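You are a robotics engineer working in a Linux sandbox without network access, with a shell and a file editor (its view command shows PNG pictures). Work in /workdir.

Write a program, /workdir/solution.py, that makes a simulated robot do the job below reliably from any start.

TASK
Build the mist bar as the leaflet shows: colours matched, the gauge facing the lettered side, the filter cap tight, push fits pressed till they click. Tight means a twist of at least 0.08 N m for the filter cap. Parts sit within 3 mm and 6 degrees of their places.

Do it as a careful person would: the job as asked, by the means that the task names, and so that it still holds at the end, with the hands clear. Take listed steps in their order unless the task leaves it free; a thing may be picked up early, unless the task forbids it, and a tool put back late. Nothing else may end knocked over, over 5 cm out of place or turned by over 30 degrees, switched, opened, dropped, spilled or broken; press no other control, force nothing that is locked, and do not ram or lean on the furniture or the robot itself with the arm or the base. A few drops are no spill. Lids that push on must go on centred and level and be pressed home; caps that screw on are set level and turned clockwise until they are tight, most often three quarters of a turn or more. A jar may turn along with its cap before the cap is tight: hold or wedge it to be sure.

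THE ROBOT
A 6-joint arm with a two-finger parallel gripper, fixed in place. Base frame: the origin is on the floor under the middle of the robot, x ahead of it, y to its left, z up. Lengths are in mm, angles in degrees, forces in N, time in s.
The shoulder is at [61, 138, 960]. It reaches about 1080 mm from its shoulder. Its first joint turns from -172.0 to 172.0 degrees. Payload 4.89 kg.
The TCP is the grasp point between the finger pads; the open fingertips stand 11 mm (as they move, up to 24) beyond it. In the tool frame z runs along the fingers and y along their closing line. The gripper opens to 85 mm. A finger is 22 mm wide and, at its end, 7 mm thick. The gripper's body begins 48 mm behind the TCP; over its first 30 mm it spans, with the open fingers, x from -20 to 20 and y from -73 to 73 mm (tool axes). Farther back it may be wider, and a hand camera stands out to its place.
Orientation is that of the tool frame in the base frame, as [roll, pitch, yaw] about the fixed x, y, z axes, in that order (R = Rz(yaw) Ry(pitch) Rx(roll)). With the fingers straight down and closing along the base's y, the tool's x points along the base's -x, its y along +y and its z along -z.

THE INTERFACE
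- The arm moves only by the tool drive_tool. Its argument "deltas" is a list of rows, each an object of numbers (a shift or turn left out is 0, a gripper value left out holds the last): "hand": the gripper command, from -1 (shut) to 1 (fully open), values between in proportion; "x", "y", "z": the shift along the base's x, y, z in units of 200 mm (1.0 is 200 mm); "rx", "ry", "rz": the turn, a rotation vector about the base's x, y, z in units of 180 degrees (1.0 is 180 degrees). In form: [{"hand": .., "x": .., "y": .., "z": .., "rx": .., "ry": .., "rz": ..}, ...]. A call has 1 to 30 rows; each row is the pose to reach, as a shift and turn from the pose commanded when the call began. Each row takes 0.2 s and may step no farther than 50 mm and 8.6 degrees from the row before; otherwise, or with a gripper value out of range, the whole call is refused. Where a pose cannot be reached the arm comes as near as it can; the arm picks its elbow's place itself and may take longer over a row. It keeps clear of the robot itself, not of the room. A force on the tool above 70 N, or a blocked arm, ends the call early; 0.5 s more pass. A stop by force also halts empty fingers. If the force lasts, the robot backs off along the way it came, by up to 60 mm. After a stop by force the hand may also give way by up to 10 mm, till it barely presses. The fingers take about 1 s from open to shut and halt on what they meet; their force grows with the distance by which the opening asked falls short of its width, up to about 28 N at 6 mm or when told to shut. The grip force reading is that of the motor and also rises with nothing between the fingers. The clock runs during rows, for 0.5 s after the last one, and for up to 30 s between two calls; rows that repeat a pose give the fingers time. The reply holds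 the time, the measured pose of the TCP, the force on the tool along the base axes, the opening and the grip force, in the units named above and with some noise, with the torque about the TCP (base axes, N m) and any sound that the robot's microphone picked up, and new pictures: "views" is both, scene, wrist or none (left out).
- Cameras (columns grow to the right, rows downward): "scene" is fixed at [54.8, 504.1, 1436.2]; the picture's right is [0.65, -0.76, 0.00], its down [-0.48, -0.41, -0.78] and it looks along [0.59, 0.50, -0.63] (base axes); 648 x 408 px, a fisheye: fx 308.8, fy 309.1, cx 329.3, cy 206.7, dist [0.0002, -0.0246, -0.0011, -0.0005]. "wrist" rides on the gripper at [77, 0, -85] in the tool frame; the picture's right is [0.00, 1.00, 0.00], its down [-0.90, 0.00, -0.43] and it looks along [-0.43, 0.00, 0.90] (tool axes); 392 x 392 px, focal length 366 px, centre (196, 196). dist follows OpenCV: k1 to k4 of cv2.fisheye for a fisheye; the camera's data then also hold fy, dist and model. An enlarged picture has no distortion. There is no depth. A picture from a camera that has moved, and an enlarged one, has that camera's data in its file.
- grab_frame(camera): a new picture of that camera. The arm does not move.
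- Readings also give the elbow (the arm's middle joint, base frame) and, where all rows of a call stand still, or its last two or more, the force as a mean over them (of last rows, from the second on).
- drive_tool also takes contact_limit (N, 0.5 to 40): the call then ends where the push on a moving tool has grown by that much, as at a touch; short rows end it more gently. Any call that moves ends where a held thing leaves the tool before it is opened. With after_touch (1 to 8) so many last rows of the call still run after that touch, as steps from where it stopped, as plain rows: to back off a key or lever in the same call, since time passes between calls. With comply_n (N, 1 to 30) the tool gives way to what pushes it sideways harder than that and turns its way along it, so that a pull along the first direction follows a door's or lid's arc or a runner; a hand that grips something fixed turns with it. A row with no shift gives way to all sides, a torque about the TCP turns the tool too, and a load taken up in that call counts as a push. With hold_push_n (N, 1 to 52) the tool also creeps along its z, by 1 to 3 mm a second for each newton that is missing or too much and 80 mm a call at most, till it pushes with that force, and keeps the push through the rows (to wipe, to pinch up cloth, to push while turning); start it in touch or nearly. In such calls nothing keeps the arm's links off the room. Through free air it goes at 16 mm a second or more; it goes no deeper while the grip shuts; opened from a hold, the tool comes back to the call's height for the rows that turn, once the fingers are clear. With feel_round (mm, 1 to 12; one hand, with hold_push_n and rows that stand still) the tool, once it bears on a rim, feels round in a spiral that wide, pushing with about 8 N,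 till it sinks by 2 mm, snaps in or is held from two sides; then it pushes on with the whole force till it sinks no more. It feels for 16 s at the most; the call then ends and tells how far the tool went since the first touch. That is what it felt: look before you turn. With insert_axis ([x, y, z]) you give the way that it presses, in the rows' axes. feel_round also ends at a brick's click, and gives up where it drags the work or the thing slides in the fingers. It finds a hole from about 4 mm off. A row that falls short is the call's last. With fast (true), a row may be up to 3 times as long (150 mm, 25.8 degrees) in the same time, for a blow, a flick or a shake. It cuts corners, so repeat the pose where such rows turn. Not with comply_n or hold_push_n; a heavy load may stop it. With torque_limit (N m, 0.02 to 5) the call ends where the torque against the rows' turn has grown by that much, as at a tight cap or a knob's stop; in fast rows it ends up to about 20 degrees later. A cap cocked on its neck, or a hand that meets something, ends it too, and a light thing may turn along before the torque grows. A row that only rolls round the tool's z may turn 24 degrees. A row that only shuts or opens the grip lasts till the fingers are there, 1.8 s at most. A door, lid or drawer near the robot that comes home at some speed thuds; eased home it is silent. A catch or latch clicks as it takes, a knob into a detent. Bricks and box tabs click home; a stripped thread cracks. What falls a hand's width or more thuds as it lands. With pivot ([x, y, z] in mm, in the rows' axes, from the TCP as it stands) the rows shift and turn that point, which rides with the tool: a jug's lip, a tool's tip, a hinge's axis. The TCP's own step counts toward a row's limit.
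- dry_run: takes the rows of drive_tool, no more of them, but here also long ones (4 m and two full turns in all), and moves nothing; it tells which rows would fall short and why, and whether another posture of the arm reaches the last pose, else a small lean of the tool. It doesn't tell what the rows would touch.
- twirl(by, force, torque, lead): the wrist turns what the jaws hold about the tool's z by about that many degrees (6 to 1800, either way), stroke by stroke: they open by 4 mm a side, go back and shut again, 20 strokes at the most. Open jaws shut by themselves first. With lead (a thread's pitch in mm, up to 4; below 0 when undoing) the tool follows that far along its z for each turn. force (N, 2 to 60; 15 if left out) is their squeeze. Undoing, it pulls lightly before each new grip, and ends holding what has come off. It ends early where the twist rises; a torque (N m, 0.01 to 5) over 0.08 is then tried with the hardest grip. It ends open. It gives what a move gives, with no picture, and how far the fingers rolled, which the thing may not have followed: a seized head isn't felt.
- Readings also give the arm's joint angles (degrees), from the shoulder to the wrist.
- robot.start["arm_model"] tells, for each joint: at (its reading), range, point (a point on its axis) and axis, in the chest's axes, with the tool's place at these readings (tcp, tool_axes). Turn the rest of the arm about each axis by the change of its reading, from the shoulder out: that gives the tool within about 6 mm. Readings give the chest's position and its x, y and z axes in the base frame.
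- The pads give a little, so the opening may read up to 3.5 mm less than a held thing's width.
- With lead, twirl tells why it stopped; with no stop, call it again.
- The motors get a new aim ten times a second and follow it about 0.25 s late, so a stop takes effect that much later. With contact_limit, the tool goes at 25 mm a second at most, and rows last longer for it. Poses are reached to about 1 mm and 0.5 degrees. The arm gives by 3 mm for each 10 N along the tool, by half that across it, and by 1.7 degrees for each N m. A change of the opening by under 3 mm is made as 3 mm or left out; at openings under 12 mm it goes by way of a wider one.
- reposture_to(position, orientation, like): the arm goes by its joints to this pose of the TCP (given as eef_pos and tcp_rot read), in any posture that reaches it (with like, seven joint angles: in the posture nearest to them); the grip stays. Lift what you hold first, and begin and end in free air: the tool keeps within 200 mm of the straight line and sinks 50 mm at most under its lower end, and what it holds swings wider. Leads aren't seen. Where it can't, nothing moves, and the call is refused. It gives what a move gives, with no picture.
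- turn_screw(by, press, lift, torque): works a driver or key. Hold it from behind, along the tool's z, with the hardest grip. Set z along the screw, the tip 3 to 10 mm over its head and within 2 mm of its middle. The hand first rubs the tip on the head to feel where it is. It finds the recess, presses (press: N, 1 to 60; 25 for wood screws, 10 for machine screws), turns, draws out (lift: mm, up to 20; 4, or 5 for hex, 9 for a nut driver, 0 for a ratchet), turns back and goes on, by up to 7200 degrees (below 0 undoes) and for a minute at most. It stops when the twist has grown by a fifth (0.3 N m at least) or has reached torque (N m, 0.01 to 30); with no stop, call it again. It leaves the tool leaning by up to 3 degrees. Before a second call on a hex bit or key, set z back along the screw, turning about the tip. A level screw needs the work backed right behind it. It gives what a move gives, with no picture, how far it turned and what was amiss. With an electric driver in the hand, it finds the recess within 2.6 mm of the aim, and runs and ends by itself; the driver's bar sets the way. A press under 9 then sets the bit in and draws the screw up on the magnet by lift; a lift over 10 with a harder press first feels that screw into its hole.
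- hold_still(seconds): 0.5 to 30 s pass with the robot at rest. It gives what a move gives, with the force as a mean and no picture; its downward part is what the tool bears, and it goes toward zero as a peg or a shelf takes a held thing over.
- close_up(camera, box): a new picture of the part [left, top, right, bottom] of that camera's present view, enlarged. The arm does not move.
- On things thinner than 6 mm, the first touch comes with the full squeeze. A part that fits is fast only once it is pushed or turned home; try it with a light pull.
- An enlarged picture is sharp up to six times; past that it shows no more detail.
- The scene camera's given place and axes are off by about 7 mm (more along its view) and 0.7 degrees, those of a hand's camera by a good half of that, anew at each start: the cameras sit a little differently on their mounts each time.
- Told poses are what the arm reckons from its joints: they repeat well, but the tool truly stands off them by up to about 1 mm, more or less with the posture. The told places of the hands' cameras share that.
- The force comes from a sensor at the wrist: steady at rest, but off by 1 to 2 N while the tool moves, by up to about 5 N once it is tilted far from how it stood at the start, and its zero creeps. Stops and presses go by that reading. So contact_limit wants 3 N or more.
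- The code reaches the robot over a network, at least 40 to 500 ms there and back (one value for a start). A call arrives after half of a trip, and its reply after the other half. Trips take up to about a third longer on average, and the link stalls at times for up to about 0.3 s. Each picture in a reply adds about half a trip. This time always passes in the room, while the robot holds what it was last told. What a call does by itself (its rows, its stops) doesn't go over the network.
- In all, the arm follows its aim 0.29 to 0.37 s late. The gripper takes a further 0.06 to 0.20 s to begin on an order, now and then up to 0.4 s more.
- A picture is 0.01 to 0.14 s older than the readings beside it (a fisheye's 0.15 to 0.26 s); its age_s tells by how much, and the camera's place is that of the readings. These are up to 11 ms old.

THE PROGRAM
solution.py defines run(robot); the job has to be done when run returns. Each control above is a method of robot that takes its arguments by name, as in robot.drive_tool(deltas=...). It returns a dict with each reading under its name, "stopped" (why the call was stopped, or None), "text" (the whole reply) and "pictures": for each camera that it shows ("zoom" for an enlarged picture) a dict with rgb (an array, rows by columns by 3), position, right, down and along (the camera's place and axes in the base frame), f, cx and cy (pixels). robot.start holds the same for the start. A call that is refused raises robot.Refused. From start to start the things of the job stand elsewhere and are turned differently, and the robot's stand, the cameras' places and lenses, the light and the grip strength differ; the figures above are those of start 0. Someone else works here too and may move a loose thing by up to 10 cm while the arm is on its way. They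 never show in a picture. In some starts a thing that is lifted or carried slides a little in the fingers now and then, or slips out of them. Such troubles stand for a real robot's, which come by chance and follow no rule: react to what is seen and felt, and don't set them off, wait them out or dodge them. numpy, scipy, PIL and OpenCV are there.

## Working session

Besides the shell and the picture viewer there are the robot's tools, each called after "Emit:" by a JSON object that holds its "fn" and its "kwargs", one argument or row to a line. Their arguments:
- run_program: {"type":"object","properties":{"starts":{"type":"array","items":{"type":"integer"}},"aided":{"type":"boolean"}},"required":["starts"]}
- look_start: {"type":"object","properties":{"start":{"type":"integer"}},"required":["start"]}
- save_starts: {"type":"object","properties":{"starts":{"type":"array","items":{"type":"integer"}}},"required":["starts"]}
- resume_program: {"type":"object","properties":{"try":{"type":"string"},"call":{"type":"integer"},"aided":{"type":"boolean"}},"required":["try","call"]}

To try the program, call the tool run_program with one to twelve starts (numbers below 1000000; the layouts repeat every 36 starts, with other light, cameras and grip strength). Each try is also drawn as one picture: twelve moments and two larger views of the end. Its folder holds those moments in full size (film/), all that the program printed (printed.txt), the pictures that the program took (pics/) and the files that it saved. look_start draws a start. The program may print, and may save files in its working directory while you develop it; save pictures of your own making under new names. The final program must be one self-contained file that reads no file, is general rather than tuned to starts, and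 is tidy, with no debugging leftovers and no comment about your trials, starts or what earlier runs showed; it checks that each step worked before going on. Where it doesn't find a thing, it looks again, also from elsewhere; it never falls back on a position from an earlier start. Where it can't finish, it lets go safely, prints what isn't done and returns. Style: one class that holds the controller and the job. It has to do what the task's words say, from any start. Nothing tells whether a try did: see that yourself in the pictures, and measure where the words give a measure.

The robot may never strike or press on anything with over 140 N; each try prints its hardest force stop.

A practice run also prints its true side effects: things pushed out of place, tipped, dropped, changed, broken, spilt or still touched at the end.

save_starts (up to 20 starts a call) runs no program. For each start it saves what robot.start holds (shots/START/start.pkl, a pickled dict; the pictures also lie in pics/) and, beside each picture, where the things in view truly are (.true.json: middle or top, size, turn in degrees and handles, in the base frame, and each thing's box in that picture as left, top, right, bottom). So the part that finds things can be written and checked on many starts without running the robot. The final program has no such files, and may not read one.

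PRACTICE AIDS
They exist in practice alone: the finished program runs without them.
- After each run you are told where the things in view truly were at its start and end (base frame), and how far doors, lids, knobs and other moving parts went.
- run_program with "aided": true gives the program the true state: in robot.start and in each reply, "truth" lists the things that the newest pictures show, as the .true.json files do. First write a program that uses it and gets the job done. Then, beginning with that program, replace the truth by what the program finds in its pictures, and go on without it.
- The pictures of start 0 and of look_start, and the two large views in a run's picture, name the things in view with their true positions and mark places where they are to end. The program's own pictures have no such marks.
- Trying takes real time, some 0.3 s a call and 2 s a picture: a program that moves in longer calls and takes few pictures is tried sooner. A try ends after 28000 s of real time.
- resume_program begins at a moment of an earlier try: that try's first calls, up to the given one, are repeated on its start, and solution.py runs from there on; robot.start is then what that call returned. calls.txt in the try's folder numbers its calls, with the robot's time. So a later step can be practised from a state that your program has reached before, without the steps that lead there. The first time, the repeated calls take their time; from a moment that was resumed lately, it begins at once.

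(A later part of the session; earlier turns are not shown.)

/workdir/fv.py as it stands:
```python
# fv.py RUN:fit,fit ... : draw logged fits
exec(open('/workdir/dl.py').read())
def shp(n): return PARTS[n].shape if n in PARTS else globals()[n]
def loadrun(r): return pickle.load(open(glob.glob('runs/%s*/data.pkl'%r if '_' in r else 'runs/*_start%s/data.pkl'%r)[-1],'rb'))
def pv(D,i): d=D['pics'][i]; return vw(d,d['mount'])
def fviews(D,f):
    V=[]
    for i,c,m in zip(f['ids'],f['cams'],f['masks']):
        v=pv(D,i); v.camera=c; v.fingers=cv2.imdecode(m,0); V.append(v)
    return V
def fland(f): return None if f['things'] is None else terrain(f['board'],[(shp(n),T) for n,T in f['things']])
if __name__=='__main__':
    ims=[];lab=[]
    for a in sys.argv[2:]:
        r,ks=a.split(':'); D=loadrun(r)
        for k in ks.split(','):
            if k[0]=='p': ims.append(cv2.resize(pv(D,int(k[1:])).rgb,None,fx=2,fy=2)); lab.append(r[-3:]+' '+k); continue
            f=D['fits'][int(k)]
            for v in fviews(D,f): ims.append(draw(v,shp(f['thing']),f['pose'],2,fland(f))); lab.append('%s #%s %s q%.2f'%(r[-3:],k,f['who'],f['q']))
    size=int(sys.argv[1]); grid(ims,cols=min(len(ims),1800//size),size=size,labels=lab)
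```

Emit:
{"fn": "run_program", "kwargs": {
  "starts": [3120,3121,3122,3123,3124,3125,3127,3128,3129,3132]
}}

```text
start 3120: the program ran to its end; ended at 1141 s after 464 calls; force stops 0; side effects: none; picture: runs/045_start3120/film.png
truly, at the start (base frame, mm): mist bar manifold middle [626.0, 488.0, 760.0], turned -31.0 degrees; filter cartridge middle [517.0, 442.0, 754.0], turned -151.0 degrees; riser pipe middle [783.0, 279.0, 739.0], turned -143.0 degrees; riser pipe middle [844.0, 278.0, 763.0], turned -45.0 degrees; mist nozzle middle [595.0, 328.0, 729.0], turned -161.0 degrees; riser pipe middle [886.0, 236.0, 769.0], turned -45.0 degrees; mist nozzle middle [489.0, 424.0, 729.0], turned 45.0 degrees; filter cap middle [288.0, 620.0, 738.0], turned 145.0 degrees; valve wheel middle [926.0, 429.0, 743.0], turned 143.0 degrees; pressure gauge middle [641.0, 672.0, 741.0], turned 52.0 degrees
truly, at the end (base frame, mm): mist bar manifold middle [626.0, 488.0, 760.0], turned -31.0 degrees; riser pipe middle [609.0, 498.0, 782.0], turned -108.0 degrees; mist nozzle middle [609.0, 498.0, 811.0], turned 178.0 degrees; riser pipe middle [652.0, 472.0, 788.0], turned -10.0 degrees; mist nozzle middle [652.0, 472.0, 823.0], turned -73.0 degrees; riser pipe middle [695.0, 447.0, 794.0], turned -18.0 degrees; mist nozzle middle [695.0, 447.0, 835.0], turned -149.0 degrees; filter cap middle [523.0, 549.0, 786.0], turned 179.0 degrees; valve wheel middle [566.0, 523.0, 789.0], turned 105.0 degrees; pressure gauge middle [738.0, 421.0, 788.0], turned -30.0 degrees; mist bar board middle [674.0, 497.0, 732.0], turned -45.0 degrees
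The mist bar is built.
final leans [0.2, 0.3, 0.3]

start 3121: the program ran to its end; ended at 1095 s after 420 calls; force stops 0; side effects: none; picture: runs/045_start3121/film.png
truly, at the start (base frame, mm): mist bar manifold middle [591.0, 426.0, 760.0], turned -45.0 degrees; filter cartridge middle [515.0, 239.0, 742.0], turned 112.0 degrees; riser pipe middle [730.0, 205.0, 739.0], turned -126.0 degrees; mist nozzle middle [549.0, 207.0, 729.0], turned 85.0 degrees; riser pipe middle [773.0, 210.0, 763.0], turned -45.0 degrees; mist nozzle middle [779.0, 342.0, 741.0], turned -51.0 degrees; riser pipe middle [815.0, 168.0, 769.0], turned -45.0 degrees; mist nozzle middle [765.0, 412.0, 741.0], turned 174.0 degrees; filter cap middle [398.0, 381.0, 741.0], turned -21.0 degrees; valve wheel middle [729.0, 501.0, 743.0], turned -90.0 degrees; pressure gauge middle [354.0, 409.0, 729.0], turned 52.0 degrees
truly, at the end (base frame, mm): mist bar manifold middle [591.0, 425.0, 760.0], turned -45.0 degrees; riser pipe middle [578.0, 439.0, 782.0], turned -4.0 degrees; mist nozzle middle [578.0, 439.0, 811.0], turned -108.0 degrees; riser pipe middle [613.0, 404.0, 788.0], turned -47.0 degrees; mist nozzle middle [613.0, 404.0, 823.0], turned -135.0 degrees; riser pipe middle [649.0, 369.0, 794.0], turned -49.0 degrees; mist nozzle middle [649.0, 369.0, 835.0], turned -166.0 degrees; filter cap middle [506.0, 510.0, 786.0], turned -35.0 degrees; valve wheel middle [542.0, 474.0, 789.0], turned -135.0 degrees; pressure gauge middle [684.0, 334.0, 788.0], turned -44.0 degrees; mist bar board middle [602.0, 429.0, 732.0], turned -45.0 degrees
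The mist bar is built.
final leans [0.8, 1.1, 0.3]

start 3122: the program ran to its end; ended at 1107 s after 423 calls; force stops 0; side effects: none; picture: runs/045_start3122/film.png
truly, at the start (base frame, mm): mist bar manifold middle [744.0, 416.0, 760.0], turned 136.0 degrees; filter cartridge middle [749.0, 291.0, 754.0], turned -38.0 degrees; riser pipe middle [925.0, 277.0, 739.0], turned 44.0 degrees; mist nozzle middle [751.0, 226.0, 741.0], turned -18.0 degrees; riser pipe middle [906.0, 231.0, 763.0], turned -43.0 degrees; riser pipe middle [949.0, 190.0, 769.0], turned -43.0 degrees; mist nozzle middle [857.0, 133.0, 741.0], turned -68.0 degrees; filter cap middle [381.0, 615.0, 747.0], turned 74.0 degrees; valve wheel middle [977.0, 408.0, 743.0], turned 112.0 degrees; pressure gauge middle [772.0, 501.0, 741.0], turned -146.0 degrees
truly, at the end (base frame, mm): mist bar manifold middle [744.0, 416.0, 760.0], turned 136.0 degrees; riser pipe middle [758.0, 403.0, 782.0], turned 92.0 degrees; mist nozzle middle [758.0, 403.0, 811.0], turned -143.0 degrees; riser pipe middle [722.0, 438.0, 788.0], turned -12.0 degrees; mist nozzle middle [722.0, 437.0, 823.0], turned -140.0 degrees; riser pipe middle [686.0, 473.0, 794.0], turned 0.0 degrees; mist nozzle middle [686.0, 472.0, 835.0], turned -131.0 degrees; valve wheel middle [793.0, 368.0, 789.0], turned 90.0 degrees; pressure gauge middle [651.0, 508.0, 788.0], turned 136.0 degrees; mist bar board middle [730.0, 445.0, 732.0], turned -43.0 degrees
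The mist bar is built.
final leans [0.7, 0.4, 0.2]

start 3123: the program ran to its end; ended at 1088 s after 404 calls; force stops 0; side effects: none; picture: runs/045_start3123/film.png
truly, at the start (base frame, mm): mist bar manifold middle [509.0, 546.0, 760.0], turned -37.0 degrees; filter cartridge middle [140.0, 726.0, 754.0], turned 96.0 degrees; riser pipe middle [736.0, 384.0, 739.0], turned -168.0 degrees; mist nozzle middle [752.0, 552.0, 741.0], turned -174.0 degrees; riser pipe middle [697.0, 351.0, 763.0], turned -43.0 degrees; mist nozzle middle [581.0, 614.0, 741.0], turned 26.0 degrees; riser pipe middle [741.0, 309.0, 769.0], turned -43.0 degrees; mist nozzle middle [484.0, 415.0, 741.0], turned 142.0 degrees; filter cap middle [375.0, 701.0, 747.0], turned 33.0 degrees; valve wheel middle [337.0, 536.0, 743.0], turned -91.0 degrees; pressure gauge middle [441.0, 474.0, 741.0], turned 12.0 degrees
truly, at the end (base frame, mm): mist bar manifold middle [508.0, 546.0, 760.0], turned -37.0 degrees; riser pipe middle [493.0, 558.0, 782.0], turned -61.0 degrees; mist nozzle middle [493.0, 558.0, 812.0], turned 102.0 degrees; riser pipe middle [533.0, 527.0, 788.0], turned -44.0 degrees; mist nozzle middle [533.0, 527.0, 823.0], turned -109.0 degrees; riser pipe middle [572.0, 497.0, 794.0], turned -42.0 degrees; mist nozzle middle [572.0, 497.0, 835.0], turned -40.0 degrees; filter cap middle [413.0, 618.0, 786.0], turned 22.0 degrees; valve wheel middle [453.0, 588.0, 789.0], turned -172.0 degrees; pressure gauge middle [612.0, 467.0, 788.0], turned -37.0 degrees; mist bar board middle [522.0, 565.0, 732.0], turned -43.0 degrees
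truly, parts that move: saucers drawer slides from 0 (shut) to 270 (open) mm: 0 at the start, 0 to 0 on the way, 0 at the end
The mist bar is built.
final leans [0.6, 0.9, 0.8]

start 3124: the program ran to its end; ended at 1323 s after 532 calls; force stops 0; side effects: none; picture: runs/045_start3124/film.png
truly, at the start (base frame, mm): mist bar manifold middle [612.0, 490.0, 760.0], turned 136.0 degrees; filter cartridge middle [399.0, 746.0, 754.0], turned 125.0 degrees; riser pipe middle [865.0, 342.0, 739.0], turned 98.0 degrees; mist nozzle middle [913.0, 347.0, 741.0], turned 144.0 degrees; riser pipe middle [822.0, 294.0, 763.0], turned -46.0 degrees; mist nozzle middle [912.0, 427.0, 741.0], turned -51.0 degrees; riser pipe middle [864.0, 250.0, 769.0], turned -46.0 degrees; mist nozzle middle [851.0, 424.0, 741.0], turned -156.0 degrees; filter cap middle [465.0, 748.0, 747.0], turned 161.0 degrees; valve wheel middle [784.0, 480.0, 743.0], turned 131.0 degrees; pressure gauge middle [561.0, 740.0, 741.0], turned -76.0 degrees
truly, at the end (base frame, mm): mist bar manifold middle [612.0, 490.0, 760.0], turned 136.0 degrees; riser pipe middle [626.0, 477.0, 782.0], turned 107.0 degrees; mist nozzle middle [626.0, 477.0, 811.0], turned -25.0 degrees; riser pipe middle [590.0, 511.0, 788.0], turned -36.0 degrees; mist nozzle middle [590.0, 511.0, 823.0], turned -163.0 degrees; riser pipe middle [554.0, 546.0, 794.0], turned -15.0 degrees; mist nozzle middle [554.0, 546.0, 835.0], turned -174.0 degrees; filter cap middle [699.0, 408.0, 786.0], turned -29.0 degrees; valve wheel middle [662.0, 443.0, 789.0], turned 91.0 degrees; pressure gauge middle [517.0, 580.0, 788.0], turned 137.0 degrees; mist bar board middle [657.0, 516.0, 732.0],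 turned -46.0 degrees
truly, parts that move: saucers drawer slides from 0 (shut) to 270 (open) mm: 0 at the start, 0 to 0 on the way, 0 at the end
The mist bar is built.
final leans [0.2, 0.4, 0.9]

start 3125: the program ran to its end; ended at 1155 s after 453 calls; force stops 0; side effects: none; picture: runs/045_start3125/film.png
truly, at the start (base frame, mm): mist bar manifold middle [655.0, 439.0, 760.0], turned -24.0 degrees; filter cartridge middle [617.0, 301.0, 754.0], turned -109.0 degrees; riser pipe middle [879.0, 234.0, 739.0], turned 116.0 degrees; mist nozzle middle [755.0, 169.0, 741.0], turned -176.0 degrees; riser pipe middle [844.0, 207.0, 763.0], turned -45.0 degrees; riser pipe middle [886.0, 165.0, 769.0], turned -45.0 degrees; mist nozzle middle [619.0, 202.0, 729.0], turned -169.0 degrees; filter cap middle [317.0, 511.0, 735.0], turned -62.0 degrees; valve wheel middle [893.0, 388.0, 743.0], turned 153.0 degrees; pressure gauge middle [428.0, 583.0, 741.0], turned -54.0 degrees
truly, at the end (base frame, mm): mist bar manifold middle [655.0, 438.0, 760.0], turned -24.0 degrees; riser pipe middle [637.0, 446.0, 782.0], turned -6.0 degrees; mist nozzle middle [637.0, 446.0, 811.0], turned 119.0 degrees; riser pipe middle [683.0, 426.0, 788.0], turned -36.0 degrees; mist nozzle middle [683.0, 426.0, 823.0], turned -137.0 degrees; riser pipe middle [728.0, 406.0, 794.0], turned -41.0 degrees; mist nozzle middle [728.0, 406.0, 835.0], turned -42.0 degrees; filter cap middle [545.0, 487.0, 786.0], turned -93.0 degrees; valve wheel middle [591.0, 467.0, 789.0], turned 157.0 degrees; pressure gauge middle [774.0, 386.0, 788.0], turned -23.0 degrees; mist bar board middle [674.0, 426.0, 732.0], turned -45.0 degrees; mist bar leaflet middle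 [985.0, 725.0, 853.0], turned -33.0 degrees
The mist bar is built.
final leans [0.0, 0.3, 0.7]

start 3127: the program ran to its end; ended at 1125 s after 472 calls; force stops 0; side effects: none; picture: runs/045_start3127/film.png
truly, at the start (base frame, mm): mist bar manifold middle [667.0, 615.0, 760.0], turned -47.0 degrees; filter cartridge middle [350.0, 698.0, 728.0], turned -52.0 degrees; riser pipe middle [802.0, 400.0, 739.0], turned -150.0 degrees; mist nozzle middle [659.0, 319.0, 729.0], turned -59.0 degrees; riser pipe middle [841.0, 394.0, 763.0], turned -47.0 degrees; mist nozzle middle [430.0, 533.0, 729.0], turned 40.0 degrees; riser pipe middle [883.0, 351.0, 769.0], turned -47.0 degrees; mist nozzle middle [781.0, 607.0, 742.0], turned -17.0 degrees; filter cap middle [465.0, 662.0, 747.0], turned 27.0 degrees; valve wheel middle [898.0, 483.0, 743.0], turned -171.0 degrees; pressure gauge middle [308.0, 807.0, 742.0], turned -153.0 degrees
truly, at the end (base frame, mm): mist bar manifold middle [667.0, 615.0, 760.0], turned -46.0 degrees; riser pipe middle [653.0, 629.0, 782.0], turned -35.0 degrees; mist nozzle middle [653.0, 629.0, 811.0], turned -121.0 degrees; riser pipe middle [688.0, 593.0, 788.0], turned -13.0 degrees; mist nozzle middle [688.0, 593.0, 823.0], turned -124.0 degrees; riser pipe middle [722.0, 556.0, 794.0], turned -13.0 degrees; mist nozzle middle [722.0, 556.0, 835.0], turned -79.0 degrees; filter cap middle [584.0, 701.0, 786.0], turned -20.0 degrees; valve wheel middle [619.0, 665.0, 789.0], turned 133.0 degrees; pressure gauge middle [757.0, 520.0, 788.0], turned -46.0 degrees; mist bar board middle [678.0, 618.0, 732.0], turned -47.0 degrees
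truly, parts that move: saucers drawer slides from 0 (shut) to 270 (open) mm: 0 at the start, 0 to 0 on the way, 0 at the end
The mist bar is built.
final leans [0.4, 0.0, 1.3]

start 3128: the program ran to its end; ended at 1047 s after 409 calls; force stops 0; side effects: none; picture: runs/045_start3128/film.png
truly, at the start (base frame, mm): mist bar manifold middle [693.0, 448.0, 760.0], turned 151.0 degrees; filter cartridge middle [627.0, 658.0, 754.0], turned -70.0 degrees; riser pipe middle [814.0, 191.0, 739.0], turned 50.0 degrees; mist nozzle middle [572.0, 308.0, 729.0], turned -123.0 degrees; riser pipe middle [862.0, 208.0, 763.0], turned -46.0 degrees; mist nozzle middle [664.0, 301.0, 741.0], turned 7.0 degrees; riser pipe middle [904.0, 164.0, 769.0], turned -46.0 degrees; mist nozzle middle [829.0, 125.0, 741.0], turned -115.0 degrees; filter cap middle [463.0, 558.0, 747.0], turned -78.0 degrees; valve wheel middle [869.0, 457.0, 743.0], turned 39.0 degrees; pressure gauge middle [566.0, 600.0, 741.0], turned 174.0 degrees
truly, at the end (base frame, mm): mist bar manifold middle [692.0, 448.0, 760.0], turned 151.0 degrees; riser pipe middle [709.0, 438.0, 782.0], turned 110.0 degrees; mist nozzle middle [710.0, 438.0, 811.0], turned -129.0 degrees; riser pipe middle [666.0, 463.0, 788.0], turned -14.0 degrees; mist nozzle middle [666.0, 463.0, 823.0], turned -129.0 degrees; riser pipe middle [622.0, 487.0, 794.0], turned -17.0 degrees; mist nozzle middle [622.0, 487.0, 835.0], turned 80.0 degrees; valve wheel middle [753.0, 414.0, 789.0], turned 15.0 degrees; pressure gauge middle [579.0, 512.0, 788.0], turned 150.0 degrees; mist bar board middle [697.0, 430.0, 732.0], turned -46.0 degrees
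The mist bar is built.
final leans [0.2, 0.3, 0.4]

start 3129: the program ran to its end; ended at 1004 s after 424 calls; force stops 0; side effects: none; picture: runs/045_start3129/film.png
truly, at the start (base frame, mm): mist bar manifold middle [635.0, 537.0, 760.0], turned -45.0 degrees; filter cartridge middle [407.0, 648.0, 754.0], turned 61.0 degrees; riser pipe middle [774.0, 364.0, 757.0], turned -45.0 degrees; mist nozzle middle [749.0, 532.0, 741.0], turned -93.0 degrees; riser pipe middle [816.0, 321.0, 763.0], turned -45.0 degrees; mist nozzle middle [731.0, 571.0, 741.0], turned -114.0 degrees; riser pipe middle [859.0, 279.0, 769.0], turned -45.0 degrees; mist nozzle middle [621.0, 388.0, 741.0], turned -143.0 degrees; filter cap middle [468.0, 467.0, 741.0], turned -115.0 degrees; valve wheel middle [839.0, 517.0, 743.0], turned 98.0 degrees; pressure gauge middle [476.0, 686.0, 741.0], turned -12.0 degrees
truly, at the end (base frame, mm): mist bar manifold middle [635.0, 537.0, 760.0], turned -45.0 degrees; riser pipe middle [621.0, 551.0, 782.0], turned -62.0 degrees; mist nozzle middle [621.0, 551.0, 811.0], turned -109.0 degrees; riser pipe middle [657.0, 515.0, 788.0], turned -14.0 degrees; mist nozzle middle [657.0, 515.0, 823.0], turned 120.0 degrees; riser pipe middle [692.0, 480.0, 794.0], turned -31.0 degrees; mist nozzle middle [692.0, 480.0, 835.0], turned -34.0 degrees; filter cap middle [550.0, 621.0, 786.0], turned -119.0 degrees; valve wheel middle [586.0, 586.0, 789.0], turned 46.0 degrees; pressure gauge middle [728.0, 445.0, 788.0], turned -45.0 degrees; mist bar board middle [646.0, 540.0, 732.0], turned -45.0 degrees
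truly, parts that move: saucers drawer slides from 0 (shut) to 270 (open) mm: 0 at the start, 0 to 0 on the way, 0 at the end
The mist bar is built.
final leans [0.1, 0.1, 0.5]

start 3132: the program ran to its end; ended at 1133 s after 426 calls; force stops 0; side effects: none; picture: runs/045_start3132/film.png
truly, at the start (base frame, mm): mist bar manifold middle [592.0, 446.0, 760.0], turned -43.0 degrees; filter cartridge middle [194.0, 571.0, 728.0], turned -41.0 degrees; riser pipe middle [790.0, 276.0, 739.0], turned -54.0 degrees; mist nozzle middle [593.0, 320.0, 741.0], turned -97.0 degrees; riser pipe middle [779.0, 235.0, 763.0], turned -43.0 degrees; mist nozzle middle [916.0, 184.0, 729.0], turned -88.0 degrees; riser pipe middle [822.0, 194.0, 769.0], turned -43.0 degrees; mist nozzle middle [656.0, 141.0, 730.0], turned 119.0 degrees; filter cap middle [261.0, 532.0, 742.0], turned 116.0 degrees; valve wheel middle [456.0, 342.0, 738.0], turned 133.0 degrees; pressure gauge middle [302.0, 601.0, 741.0], turned 122.0 degrees
truly, at the end (base frame, mm): mist bar manifold middle [592.0, 446.0, 760.0], turned -43.0 degrees; riser pipe middle [578.0, 459.0, 782.0], turned -20.0 degrees; mist nozzle middle [578.0, 460.0, 811.0], turned 124.0 degrees; riser pipe middle [614.0, 425.0, 788.0], turned -29.0 degrees; mist nozzle middle [614.0, 425.0, 823.0], turned 93.0 degrees; riser pipe middle [651.0, 391.0, 794.0], turned -36.0 degrees; mist nozzle middle [651.0, 391.0, 835.0], turned 17.0 degrees; filter cap middle [506.0, 528.0, 786.0], turned 120.0 degrees; valve wheel middle [542.0, 494.0, 789.0], turned 47.0 degrees; pressure gauge middle [687.0, 356.0, 788.0], turned -43.0 degrees; mist bar board middle [603.0, 450.0, 732.0], turned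 -43.0 degrees
The mist bar is built.
final leans [1.1, 1.8, 0.3]
```

```bash
cd /workdir; python st.py 045 30 | cut -c1-330 | head -26; python t49.py 2>&1 | grep -E '^04[3-5]' | cut -c1-170; grep -H 'tighten' runs/045*/log.txt | cut -c1-90
```

```text
start3120 1140.6 106 plans 14 | 
start3121 1094.0 108 plans 12 | pick#9 fcap q0.63
start3122 1106.2 105 plans 12 | 
start3123 1087.5 98 plans 11 | pick#9 fcap q0.67
start3124 1322.6 152 plans 20 | pick#9 fcap q0.00; 329.0 pick False; 347.9 search True; SLIP@374.6 fcap; 379.6 ASIDE fcap; 402.2 search True; SLIP@947.2 ynoz; 950.8 ASIDE ynoz; 970.8 search True; SLIP@1104.6 bnoz; 1106.7 ASIDE bnoz; 1129.2 search True
start3125 1155.1 105 plans 14 | pick#9 fcap q0.68; pick#15 vwhe q0.02; 482.0 pick False; 500.5 search True
start3127 1125.3 108 plans 14 | held#4 fcar 45>45 w16 q0.58>0.98 d4.6 r7; feel fcar; pick#63 ggau q0.66; reach@1087.2
start3128 1046.3 89 plans 11 | held#60 ggau 30>60 w40 q0.77>0.77 d2.9 r3
start3129 1003.9 99 plans 12 | pick#9 fcap q0.63; pick#62 ggau q0.55; held#63 ggau 14>15 w18 q0.45>0.8 d2.9 r1
start3132 1132.4 105 plans 13 | pick#9 fcap q0.59; SLIP@842.2 ynoz; 845.2 lay_down False; 845.2 ASIDE ynoz; 870.3 search True; held#49 ynoz 20>5 w26 q0.32>0.92 d6.9 r1; held#57 bnoz 44>44 w19 q0.73>0.89 d2.8 r0
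find_bench [0.45 0.46 0.48 0.53 0.65]
calibrate [0.76 0.78 0.81 0.86 0.89]
get_bearings [0.5  0.51 0.54 0.58 0.68]
pick [0.   0.67 0.81 0.89 0.97]
measure_held [0.32 0.57 0.7  0.8  0.93]
track_manifold [0.45 0.64 0.71 0.84 0.92]
seen_at_seat [0.09 0.14 0.18 0.7  0.84]
cartridge [0, 0, 0, 0, 0, 0, 0, 0, 0, 8]
cap [0, 0, 0, 0, 0, 0, 0, 0, 0, 9]
wheel [19, 20, 21, 21, 22, 22, 22, 25, 25, 26]
riser [11, 14, 14, 14, 14, 15, 15, 16, 16, 16, 16, 16, 16, 16, 16, 16, 17, 17, 17, 17, 17, 17, 17, 18, 18, 18, 18, 18, 18, 19]
nozzle [10, 11, 11, 12, 12, 12, 12, 12, 12, 12, 12, 12, 12, 12, 12, 13, 13, 13, 13, 13, 13, 13, 14, 14, 14, 14, 14, 14, 14, 14]
gauge [0, 0, 0, 0, 17, 17, 18, 18, 19, 19, 20, 20, 21, 21]
043_start3110 yellow riser     row 6 drop at [ 25 -11  87] found [ 26 -10  56] rolled 1 near edge y -218
043_start3115 filter cartridge row 13 drop at [-126  -10  105] near edge y -265
043_start3116 blue riser       row 5 drop at [284 -24  86] found [327 -40  43] rolled 46 near edge y -234
043_start3116 blue nozzle      row 13 drop at [300 -77  42] found [ 254 -122   10] rolled 63 near edge y -234
044_start3115 filter cap       row 11 drop at [-225  -54   65] found [-257 -123   18] rolled 75 near edge y -265
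045_start3124 filter cap       row 21 drop at [11 22 64] found [-56   6  18] rolled 69 near edge y -220
045_start3124 yellow nozzle    row 15 drop at [25 97 55] found [ 51 129  10] rolled 41 near edge y -220
045_start3124 blue nozzle      row 8 drop at [116  75  48] found [158  48  10] rolled 50 near edge y -220
045_start3132 yellow nozzle    row 11 drop at [259  20  47] found [305 188  -2] rolled 173 near edge y -239
runs/045_start3120/log.txt: 469.8 [136] tighten True
runs/045_start3121/log.txt: 457.6 [131] tighten True
runs/045_start3122/log.txt: 475.6 [135] tighten True
runs/045_start3123/log.txt: 484.6 [138] tighten True
runs/045_start3124/log.txt: 587.3 [178] tighten True
runs/045_start3125/log.txt: 461.1 [135] tighten True
runs/045_start3127/log.txt: 475.7 [144] tighten True
runs/045_start3128/log.txt: 461.8 [133] tighten True
runs/045_start3129/log.txt: 439.5 [135] tighten True
runs/045_start3132/log.txt: 469.3 [131] tighten True
```

```bash
cd /workdir && cp final.py solution.py && wc -l solution.py && grep -n "^class \|^def \|open(\|dev_log\|RESUME\|truth" solution.py | head -40 && python -c "import ast;ast.parse(open('solution.py').read());print('ok')" && cmp final.py tmp/final_v15.py && echo same
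```

```text
1669 solution.py
20:def unit(v):
24:def pose(position=(0, 0, 0), axes=np.eye(3)):
30:def shift(x=0.0, y=0.0, z=0.0):
34:def turn(x=0.0, y=0.0, z=0.0):
38:def apply(T, points):
42:def inverse(T):
46:def rotation_between(A, B):
50:def angle(u, v):
54:def length(v):
69:def azimuth(point):
73:def polar(bearing, radius, z):
77:def arm(T):
98:def reachable(T):
103:def wrist_angles(T):
112:def wrist_orientation(a):
116:def straight(start, goal, step):
124:def swing(start, goal, z, step):
138:def fingertip(gap):
143:def hand_boxes(gap):
157:def hand_points(gap):
171:def round_section(radius=lambda t: 1.0, count=72):
176:def box_section(a, b, step=3.0):
182:def solid(profile, section=round_section(), frame=np.eye(4)):
207:def shape(*solids):
216:def end_over_end(thing):
220:def block(a, b, low, high, frame=np.eye(4), step=3.0):
225:def painted_ring(x, radius, height):
229:def riser_shape(size):
282:def grip(width, low, high, across=0.0, frame=np.eye(4), leans=LEANS):
300:def part(name, thing, colour, seat, entry, grasps, **traits):
335:def cells(board, points):
340:def spread_out(image, radius):
344:def terrain(board, things):
365:def headroom(land, layer, T, points):
371:def arm_headroom(land, T):
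376:def spare_height(land, path, cloud, margin):
381:def low_road(land, start, high_road, goal, cloud, margin, load):
399:def out_of_sight(land, points, eye):
409:def make_view(picture, mount, gap):
421:def project(view, points):
ok
same
```

```bash
cd /workdir && grep -n "#" solution.py | cut -c1-170 | head -120
```

```text
18:# ---------------------------------------------------------------- poses (4 x 4 matrices, also in stacks)
58:# ---------------------------------------------------------------- the robot
169:# ---------------------------------------------------------------- shapes of the things
253:# The manifold's frame lies in its top face; x runs from the filter to the gauge and the lettering faces -y.
269:# The board's frame lies in its top face, with y away from the robot.  Holders are (x, y, half width, height).
270:# Parts are sought on the board and on the bench that surrounds it.
277:# ---------------------------------------------------------------- the parts, in the leaflet's order
327:# ---------------------------------------------------------------- height map of the bench, in the board's frame
330:# What stands beside and behind the board, as (left, right, front, height): the next tables, their load, the leaflet.
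404:# ---------------------------------------------------------------- pictures
482:# ---------------------------------------------------------------- fitting outlines
569:# ---------------------------------------------------------------- finding things
799:# ---------------------------------------------------------------- choosing grasps
965:# ---------------------------------------------------------------- the controller and the job
970:SWEEPS = ((600, 0.8), (680, 0.7), (510, 0.6))  # how far out the camera goes, and how good a match must be
971:ENTERED = 7.0  # a part that comes this near to its seat is past the rim
983:    # ------------------------------------------------------------ moving
1051:    # ------------------------------------------------------------ looking
1276:    # ------------------------------------------------------------ handling
1586:    # ------------------------------------------------------------ the job
```

Emit:
{"fn": "run_program", "kwargs": {
  "starts": [3133,3134,3135,3136,3137,3138,3139,3140,3141,3142]
}}

```text
start 3133: the program ran to its end; ended at 954 s after 409 calls; force stops 0; side effects: none; picture: runs/046_start3133/film.png
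truly, at the start (base frame, mm): mist bar manifold middle [598.0, 546.0, 760.0], turned -43.0 degrees; filter cartridge middle [291.0, 743.0, 754.0], turned -117.0 degrees; riser pipe middle [754.0, 321.0, 739.0], turned -78.0 degrees; mist nozzle middle [678.0, 219.0, 730.0], turned -175.0 degrees; riser pipe middle [788.0, 338.0, 763.0], turned -43.0 degrees; mist nozzle middle [684.0, 303.0, 742.0], turned 18.0 degrees; riser pipe middle [832.0, 297.0, 769.0], turned -43.0 degrees; mist nozzle middle [747.0, 266.0, 742.0], turned -23.0 degrees; filter cap middle [323.0, 572.0, 741.0], turned 21.0 degrees; valve wheel middle [457.0, 518.0, 743.0], turned 147.0 degrees; pressure gauge middle [448.0, 683.0, 741.0], turned -52.0 degrees
truly, at the end (base frame, mm): mist bar manifold middle [598.0, 546.0, 760.0], turned -43.0 degrees; riser pipe middle [584.0, 559.0, 782.0], turned -96.0 degrees; mist nozzle middle [584.0, 559.0, 811.0], turned 98.0 degrees; riser pipe middle [621.0, 525.0, 788.0], turned -36.0 degrees; mist nozzle middle [621.0, 525.0, 823.0], turned -133.0 degrees; riser pipe middle [658.0, 492.0, 794.0], turned -51.0 degrees; mist nozzle middle [658.0, 492.0, 836.0], turned -65.0 degrees; filter cap middle [510.0, 627.0, 786.0], turned 32.0 degrees; valve wheel middle [547.0, 593.0, 789.0], turned 93.0 degrees; pressure gauge middle [694.0, 458.0, 788.0], turned -42.0 degrees; mist bar board middle [609.0, 550.0, 732.0], turned -43.0 degrees
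truly, parts that move: saucers drawer slides from 0 (shut) to 270 (open) mm: 0 at the start, 0 to 0 on the way, 0 at the end
The mist bar is built.

start 3134: the program ran to its end; ended at 1120 s after 421 calls; force stops 0; side effects: none; picture: runs/046_start3134/film.png
truly, at the start (base frame, mm): mist bar manifold middle [521.0, 494.0, 760.0], turned -45.0 degrees; filter cartridge middle [252.0, 516.0, 742.0], turned -33.0 degrees; riser pipe middle [698.0, 237.0, 739.0], turned 134.0 degrees; mist nozzle middle [808.0, 318.0, 741.0], turned 69.0 degrees; riser pipe middle [702.0, 278.0, 763.0], turned -45.0 degrees; mist nozzle middle [747.0, 190.0, 741.0], turned -58.0 degrees; riser pipe middle [745.0, 235.0, 769.0], turned -45.0 degrees; mist nozzle middle [613.0, 506.0, 741.0], turned 168.0 degrees; filter cap middle [297.0, 636.0, 747.0], turned 41.0 degrees; valve wheel middle [519.0, 615.0, 743.0], turned 174.0 degrees; pressure gauge middle [488.0, 423.0, 741.0], turned -2.0 degrees
truly, at the end (base frame, mm): mist bar manifold middle [521.0, 494.0, 760.0], turned -45.0 degrees; mist nozzle middle [508.0, 508.0, 811.0], turned -139.0 degrees; riser pipe middle [543.0, 472.0, 788.0], turned -39.0 degrees; mist nozzle middle [543.0, 472.0, 823.0], turned -146.0 degrees; riser pipe middle [578.0, 437.0, 794.0], turned -43.0 degrees; mist nozzle middle [578.0, 437.0, 835.0], turned 33.0 degrees; filter cap middle [437.0, 579.0, 786.0], turned 21.0 degrees; valve wheel middle [472.0, 543.0, 789.0], turned 90.0 degrees; pressure gauge middle [614.0, 402.0, 788.0], turned -45.0 degrees; mist bar board middle [533.0, 497.0, 732.0], turned -45.0 degrees
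truly, parts that move: saucers drawer slides from 0 (shut) to 270 (open) mm: 0 at the start, 0 to 0 on the way, 0 at the end
The mist bar is built.

start 3135: the program ran to its end; ended at 1121 s after 442 calls; force stops 0; side effects: none; picture: runs/046_start3135/film.png
truly, at the start (base frame, mm): mist bar manifold middle [627.0, 665.0, 760.0], turned 139.0 degrees; filter cartridge middle [552.0, 556.0, 754.0], turned 152.0 degrees; riser pipe middle [796.0, 397.0, 739.0], turned 113.0 degrees; riser pipe middle [802.0, 443.0, 763.0], turned -41.0 degrees; mist nozzle middle [727.0, 475.0, 741.0], turned -60.0 degrees; riser pipe middle [847.0, 404.0, 769.0], turned -41.0 degrees; mist nozzle middle [644.0, 474.0, 741.0], turned -9.0 degrees; filter cap middle [434.0, 679.0, 747.0], turned 56.0 degrees; valve wheel middle [672.0, 795.0, 743.0], turned -179.0 degrees; pressure gauge middle [264.0, 809.0, 741.0], turned -40.0 degrees
truly, at the end (base frame, mm): mist bar manifold middle [627.0, 665.0, 760.0], turned 138.0 degrees; mist nozzle middle [642.0, 652.0, 811.0], turned -14.0 degrees; riser pipe middle [604.0, 685.0, 788.0], turned -9.0 degrees; mist nozzle middle [604.0, 685.0, 823.0], turned -164.0 degrees; riser pipe middle [567.0, 718.0, 794.0], turned -19.0 degrees; mist nozzle middle [567.0, 718.0, 835.0], turned -150.0 degrees; filter cap middle [716.0, 585.0, 786.0], turned 61.0 degrees; valve wheel middle [679.0, 619.0, 789.0], turned 138.0 degrees; pressure gauge middle [529.0, 751.0, 788.0], turned 139.0 degrees; mist bar board middle [619.0, 651.0, 732.0], turned -41.0 degrees
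truly, parts that move: saucers drawer slides from 0 (shut) to 270 (open) mm: 0 at the start, 0 to 0 on the way, 0 at the end
The mist bar is built.

start 3136: the program ran to its end; ended at 1226 s after 442 calls; force stops 0; side effects: none; picture: runs/046_start3136/film.png
truly, at the start (base frame, mm): mist bar manifold middle [663.0, 423.0, 760.0], turned -45.0 degrees; filter cartridge middle [333.0, 579.0, 754.0], turned -138.0 degrees; riser pipe middle [892.0, 215.0, 739.0], turned -64.0 degrees; riser pipe middle [844.0, 207.0, 763.0], turned -45.0 degrees; mist nozzle middle [891.0, 54.0, 729.0], turned 148.0 degrees; riser pipe middle [886.0, 165.0, 769.0], turned -45.0 degrees; mist nozzle middle [917.0, 304.0, 741.0], turned -70.0 degrees; filter cap middle [618.0, 327.0, 747.0], turned 84.0 degrees; valve wheel middle [523.0, 674.0, 743.0], turned -21.0 degrees; pressure gauge middle [493.0, 485.0, 741.0], turned 41.0 degrees; mist bar board middle [674.0, 426.0, 732.0], turned -45.0 degrees
truly, at the end (base frame, mm): mist bar manifold middle [662.0, 423.0, 760.0], turned -45.0 degrees; riser pipe middle [649.0, 437.0, 782.0], turned -114.0 degrees; mist nozzle middle [649.0, 437.0, 811.0], turned -110.0 degrees; riser pipe middle [684.0, 401.0, 788.0], turned -32.0 degrees; mist nozzle middle [684.0, 401.0, 823.0], turned -116.0 degrees; riser pipe middle [719.0, 366.0, 794.0], turned -23.0 degrees; mist nozzle middle [720.0, 366.0, 835.0], turned -171.0 degrees; filter cap middle [578.0, 507.0, 786.0], turned 87.0 degrees; valve wheel middle [613.0, 472.0, 789.0], turned -90.0 degrees; pressure gauge middle [755.0, 331.0, 788.0], turned -45.0 degrees; mist bar board middle [674.0, 426.0, 732.0], turned -45.0 degrees
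truly, parts that move: saucers drawer slides from 0 (shut) to 270 (open) mm: 0 at the start, 0 to 0 on the way, 0 at the end
The mist bar is built.

start 3137: the program ran to its end; ended at 1124 s after 442 calls; force stops 0; side effects: none; picture: runs/046_start3137/film.png
truly, at the start (base frame, mm): mist bar manifold middle [595.0, 453.0, 760.0], turned -56.0 degrees; filter cartridge middle [457.0, 672.0, 754.0], turned -42.0 degrees; riser pipe middle [758.0, 228.0, 739.0], turned -128.0 degrees; mist nozzle middle [697.0, 143.0, 729.0], turned -117.0 degrees; riser pipe middle [809.0, 245.0, 763.0], turned -45.0 degrees; mist nozzle middle [746.0, 143.0, 742.0], turned -88.0 degrees; riser pipe middle [851.0, 202.0, 769.0], turned -45.0 degrees; mist nozzle middle [816.0, 493.0, 741.0], turned -169.0 degrees; filter cap middle [343.0, 646.0, 747.0], turned 145.0 degrees; valve wheel middle [748.0, 486.0, 743.0], turned -137.0 degrees; pressure gauge middle [483.0, 381.0, 737.0], turned 19.0 degrees; mist bar board middle [640.0, 465.0, 732.0], turned -45.0 degrees
truly, at the end (base frame, mm): mist bar manifold middle [594.0, 453.0, 760.0], turned -56.0 degrees; riser pipe middle [584.0, 469.0, 782.0], turned -34.0 degrees; mist nozzle middle [584.0, 469.0, 811.0], turned -54.0 degrees; riser pipe middle [611.0, 427.0, 788.0], turned -29.0 degrees; mist nozzle middle [611.0, 427.0, 823.0], turned -128.0 degrees; riser pipe middle [639.0, 386.0, 794.0], turned -48.0 degrees; mist nozzle middle [639.0, 386.0, 835.0], turned -172.0 degrees; filter cap middle [528.0, 552.0, 786.0], turned 139.0 degrees; valve wheel middle [556.0, 510.0, 789.0], turned -57.0 degrees; pressure gauge middle [667.0, 344.0, 788.0], turned -56.0 degrees; mist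 bar board middle [640.0, 465.0, 732.0], turned -45.0 degrees
The mist bar is built.

start 3138: the program ran to its end; ended at 1181 s after 426 calls; force stops 0; side effects: none; picture: runs/046_start3138/film.png
truly, at the start (base frame, mm): mist bar manifold middle [583.0, 423.0, 760.0], turned -45.0 degrees; filter cartridge middle [470.0, 587.0, 754.0], turned -158.0 degrees; riser pipe middle [805.0, 232.0, 739.0], turned -143.0 degrees; mist nozzle middle [636.0, 126.0, 729.0], turned -131.0 degrees; riser pipe middle [762.0, 206.0, 763.0], turned -45.0 degrees; mist nozzle middle [848.0, 292.0, 742.0], turned 115.0 degrees; riser pipe middle [805.0, 163.0, 769.0], turned -45.0 degrees; mist nozzle middle [785.0, 122.0, 742.0], turned 111.0 degrees; filter cap middle [596.0, 568.0, 747.0], turned 54.0 degrees; valve wheel middle [521.0, 352.0, 743.0], turned -82.0 degrees; pressure gauge middle [373.0, 428.0, 741.0], turned 110.0 degrees
truly, at the end (base frame, mm): mist bar manifold middle [583.0, 423.0, 760.0], turned -45.0 degrees; riser pipe middle [569.0, 437.0, 782.0], turned -97.0 degrees; mist nozzle middle [569.0, 437.0, 811.0], turned 7.0 degrees; riser pipe middle [604.0, 401.0, 788.0], turned -23.0 degrees; mist nozzle middle [604.0, 401.0, 823.0], turned -173.0 degrees; riser pipe middle [640.0, 366.0, 794.0], turned -7.0 degrees; mist nozzle middle [640.0, 366.0, 835.0], turned -124.0 degrees; filter cap middle [499.0, 508.0, 786.0], turned 50.0 degrees; valve wheel middle [534.0, 472.0, 789.0], turned -135.0 degrees; pressure gauge middle [675.0, 330.0, 788.0], turned -45.0 degrees; mist bar board middle [594.0, 426.0, 732.0], turned -45.0 degrees
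The mist bar is built.

start 3139: the program ran to its end; ended at 1153 s after 443 calls; force stops 0; side effects: none; picture: runs/046_start3139/film.png
truly, at the start (base frame, mm): mist bar manifold middle [635.0, 621.0, 760.0], turned -44.0 degrees; filter cartridge middle [524.0, 486.0, 728.0], turned 136.0 degrees; mist nozzle middle [597.0, 380.0, 729.0], turned 152.0 degrees; riser pipe middle [818.0, 407.0, 763.0], turned -44.0 degrees; mist nozzle middle [753.0, 297.0, 741.0], turned -86.0 degrees; riser pipe middle [861.0, 365.0, 769.0], turned -44.0 degrees; mist nozzle middle [484.0, 505.0, 729.0], turned 167.0 degrees; filter cap middle [387.0, 826.0, 747.0], turned -113.0 degrees; valve wheel middle [694.0, 700.0, 743.0], turned -105.0 degrees; pressure gauge middle [532.0, 811.0, 741.0], turned 82.0 degrees
truly, at the end (base frame, mm): mist bar manifold middle [635.0, 621.0, 760.0], turned -44.0 degrees; riser pipe middle [621.0, 634.0, 782.0], turned -32.0 degrees; mist nozzle middle [621.0, 634.0, 811.0], turned 131.0 degrees; riser pipe middle [657.0, 600.0, 788.0], turned -42.0 degrees; mist nozzle middle [656.0, 599.0, 823.0], turned 115.0 degrees; riser pipe middle [692.0, 565.0, 794.0], turned -37.0 degrees; mist nozzle middle [692.0, 565.0, 835.0], turned -49.0 degrees; filter cap middle [549.0, 704.0, 786.0], turned -117.0 degrees; valve wheel middle [585.0, 669.0, 789.0], turned -179.0 degrees; pressure gauge middle [728.0, 530.0, 788.0], turned -44.0 degrees; mist bar board middle [646.0, 624.0, 732.0], turned -44.0 degrees
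The mist bar is built.

start 3140: the program ran to its end; ended at 1026 s after 382 calls; force stops 0; side effects: none; picture: runs/046_start3140/film.png
truly, at the start (base frame, mm): mist bar manifold middle [545.0, 516.0, 760.0], turned 158.0 degrees; filter cartridge middle [430.0, 716.0, 754.0], turned 70.0 degrees; riser pipe middle [725.0, 320.0, 739.0], turned 70.0 degrees; mist nozzle middle [790.0, 287.0, 741.0], turned 85.0 degrees; riser pipe middle [735.0, 243.0, 763.0], turned -47.0 degrees; mist nozzle middle [619.0, 219.0, 741.0], turned 50.0 degrees; riser pipe middle [776.0, 199.0, 769.0], turned -47.0 degrees; mist nozzle middle [496.0, 342.0, 741.0], turned 44.0 degrees; filter cap middle [327.0, 602.0, 747.0], turned 64.0 degrees; valve wheel middle [763.0, 513.0, 732.0], turned -45.0 degrees; pressure gauge middle [350.0, 501.0, 741.0], turned 34.0 degrees
truly, at the end (base frame, mm): mist bar manifold middle [545.0, 516.0, 760.0], turned 158.0 degrees; riser pipe middle [563.0, 508.0, 782.0], turned 95.0 degrees; mist nozzle middle [563.0, 508.0, 811.0], turned -127.0 degrees; riser pipe middle [517.0, 527.0, 788.0], turned -22.0 degrees; mist nozzle middle [517.0, 527.0, 823.0], turned -147.0 degrees; riser pipe middle [470.0, 546.0, 794.0], turned -7.0 degrees; mist nozzle middle [470.0, 546.0, 835.0], turned -95.0 degrees; filter cap middle [656.0, 471.0, 786.0], turned 34.0 degrees; valve wheel middle [610.0, 490.0, 789.0], turned -106.0 degrees; pressure gauge middle [424.0, 564.0, 788.0], turned 158.0 degrees; mist bar board middle [573.0, 468.0, 732.0], turned -47.0 degrees
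The mist bar is built.

start 3141: the program ran to its end; ended at 1054 s after 423 calls; force stops 0; side effects: none; picture: runs/046_start3141/film.png
truly, at the start (base frame, mm): mist bar manifold middle [644.0, 439.0, 760.0], turned 139.0 degrees; filter cartridge middle [739.0, 615.0, 754.0], turned -141.0 degrees; riser pipe middle [857.0, 267.0, 739.0], turned -104.0 degrees; mist nozzle middle [940.0, 280.0, 741.0], turned 41.0 degrees; riser pipe middle [851.0, 222.0, 763.0], turned -46.0 degrees; mist nozzle middle [645.0, 293.0, 741.0], turned 53.0 degrees; riser pipe middle [892.0, 179.0, 769.0], turned -46.0 degrees; mist nozzle middle [820.0, 300.0, 741.0], turned -137.0 degrees; filter cap middle [644.0, 611.0, 747.0], turned 158.0 degrees; valve wheel middle [530.0, 385.0, 743.0], turned 11.0 degrees; pressure gauge middle [571.0, 685.0, 741.0], turned 151.0 degrees; mist bar board middle [687.0, 446.0, 732.0], turned -46.0 degrees
truly, at the end (base frame, mm): mist bar manifold middle [644.0, 439.0, 760.0], turned 139.0 degrees; riser pipe middle [659.0, 426.0, 782.0], turned -178.0 degrees; mist nozzle middle [659.0, 426.0, 811.0], turned -158.0 degrees; riser pipe middle [621.0, 459.0, 788.0], turned -30.0 degrees; mist nozzle middle [621.0, 459.0, 823.0], turned -113.0 degrees; riser pipe middle [583.0, 492.0, 794.0], turned -25.0 degrees; mist nozzle middle [583.0, 492.0, 835.0], turned 76.0 degrees; filter cap middle [734.0, 360.0, 786.0], turned 146.0 degrees; valve wheel middle [696.0, 393.0, 789.0], turned -41.0 degrees; pressure gauge middle [546.0, 525.0, 788.0], turned 139.0 degrees; mist bar board middle [687.0, 446.0, 732.0], turned -46.0 degrees
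The mist bar is built.

start 3142: the program ran to its end; ended at 1063 s after 437 calls; force stops 0; side effects: none; picture: runs/046_start3142/film.png
truly, at the start (base frame, mm): mist bar manifold middle [509.0, 577.0, 760.0], turned -54.0 degrees; filter cartridge middle [179.0, 596.0, 742.0], turned -54.0 degrees; riser pipe middle [713.0, 357.0, 739.0], turned 64.0 degrees; mist nozzle middle [739.0, 533.0, 741.0], turned 68.0 degrees; riser pipe middle [705.0, 297.0, 763.0], turned -44.0 degrees; mist nozzle middle [808.0, 355.0, 741.0], turned 39.0 degrees; riser pipe middle [748.0, 256.0, 769.0], turned -44.0 degrees; mist nozzle middle [745.0, 214.0, 741.0], turned 55.0 degrees; filter cap middle [199.0, 664.0, 747.0], turned 20.0 degrees; valve wheel middle [361.0, 438.0, 732.0], turned -132.0 degrees; pressure gauge middle [450.0, 405.0, 741.0], turned -143.0 degrees; mist bar board middle [531.0, 513.0, 732.0], turned -44.0 degrees
truly, at the end (base frame, mm): mist bar manifold middle [508.0, 577.0, 760.0], turned -53.0 degrees; riser pipe middle [497.0, 592.0, 782.0], turned -127.0 degrees; mist nozzle middle [497.0, 592.0, 811.0], turned -115.0 degrees; riser pipe middle [527.0, 552.0, 788.0], turned -26.0 degrees; mist nozzle middle [527.0, 552.0, 823.0], turned -147.0 degrees; riser pipe middle [556.0, 512.0, 794.0], turned -20.0 degrees; mist nozzle middle [556.0, 512.0, 835.0], turned -145.0 degrees; filter cap middle [437.0, 672.0, 786.0], turned -8.0 degrees; valve wheel middle [467.0, 632.0, 789.0], turned -53.0 degrees; pressure gauge middle [586.0, 472.0, 788.0], turned -53.0 degrees; mist bar board middle [531.0, 513.0, 732.0], turned -44.0 degrees
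The mist bar is built.
```

```bash
cd /workdir && cmp solution.py final.py && echo same && for d in runs/046_*; do echo "== $d"; ls $d | tr '\n' ' '; echo; cat $d/printed.txt | cut -c1-200 | tail -3; done; ls runs/046_start3133/film | tr '\n' ' '; echo; head -20 runs/046_start3133/calls.txt | cut -c1-220; grep -n -i "twirl" runs/046_start3133/calls.txt | cut -c1-260
```

```text
same
== runs/046_start3133
calls.txt film film.png pics printed.txt solution.py 
The mist bar is built.
== runs/046_start3134
calls.txt film film.png pics printed.txt solution.py 
The mist bar is built.
== runs/046_start3135
calls.txt film film.png pics printed.txt solution.py 
The mist bar is built.
== runs/046_start3136
calls.txt film film.png pics printed.txt solution.py 
The mist bar is built.
== runs/046_start3137
calls.txt film film.png pics printed.txt solution.py 
The mist bar is built.
== runs/046_start3138
calls.txt film film.png pics printed.txt solution.py 
The mist bar is built.
== runs/046_start3139
calls.txt film film.png pics printed.txt solution.py 
The mist bar is built.
== runs/046_start3140
calls.txt film film.png pics printed.txt solution.py 
The mist bar is built.
== runs/046_start3141
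calls.txt film film.png pics printed.txt solution.py 
The mist bar is built.
== runs/046_start3142
calls.txt film film.png pics printed.txt solution.py 
The mist bar is built.
00_0s.png 01_39s.png 02_78s.png 03_108s.png 04_145s.png 05_184s.png 06_262s.png 07_379s.png 08_495s.png 09_616s.png 10_806s.png 11_954s.png 
1 4.5 s drive_tool
2 4.5 s grab_frame
3 9.1 s drive_tool
4 9.2 s grab_frame
5 13.3 s drive_tool
6 13.4 s grab_frame
7 22.1 s drive_tool
8 24.2 s drive_tool
9 24.3 s close_up
10 30.4 s drive_tool
11 30.5 s close_up
12 35.3 s drive_tool
13 35.4 s close_up
14 39.3 s drive_tool
15 39.4 s close_up
16 43.3 s drive_tool
17 43.4 s close_up
18 48.6 s drive_tool
19 48.7 s close_up
20 52.5 s drive_tool
131:131 379.3 s twirl
132:132 418.0 s twirl
```

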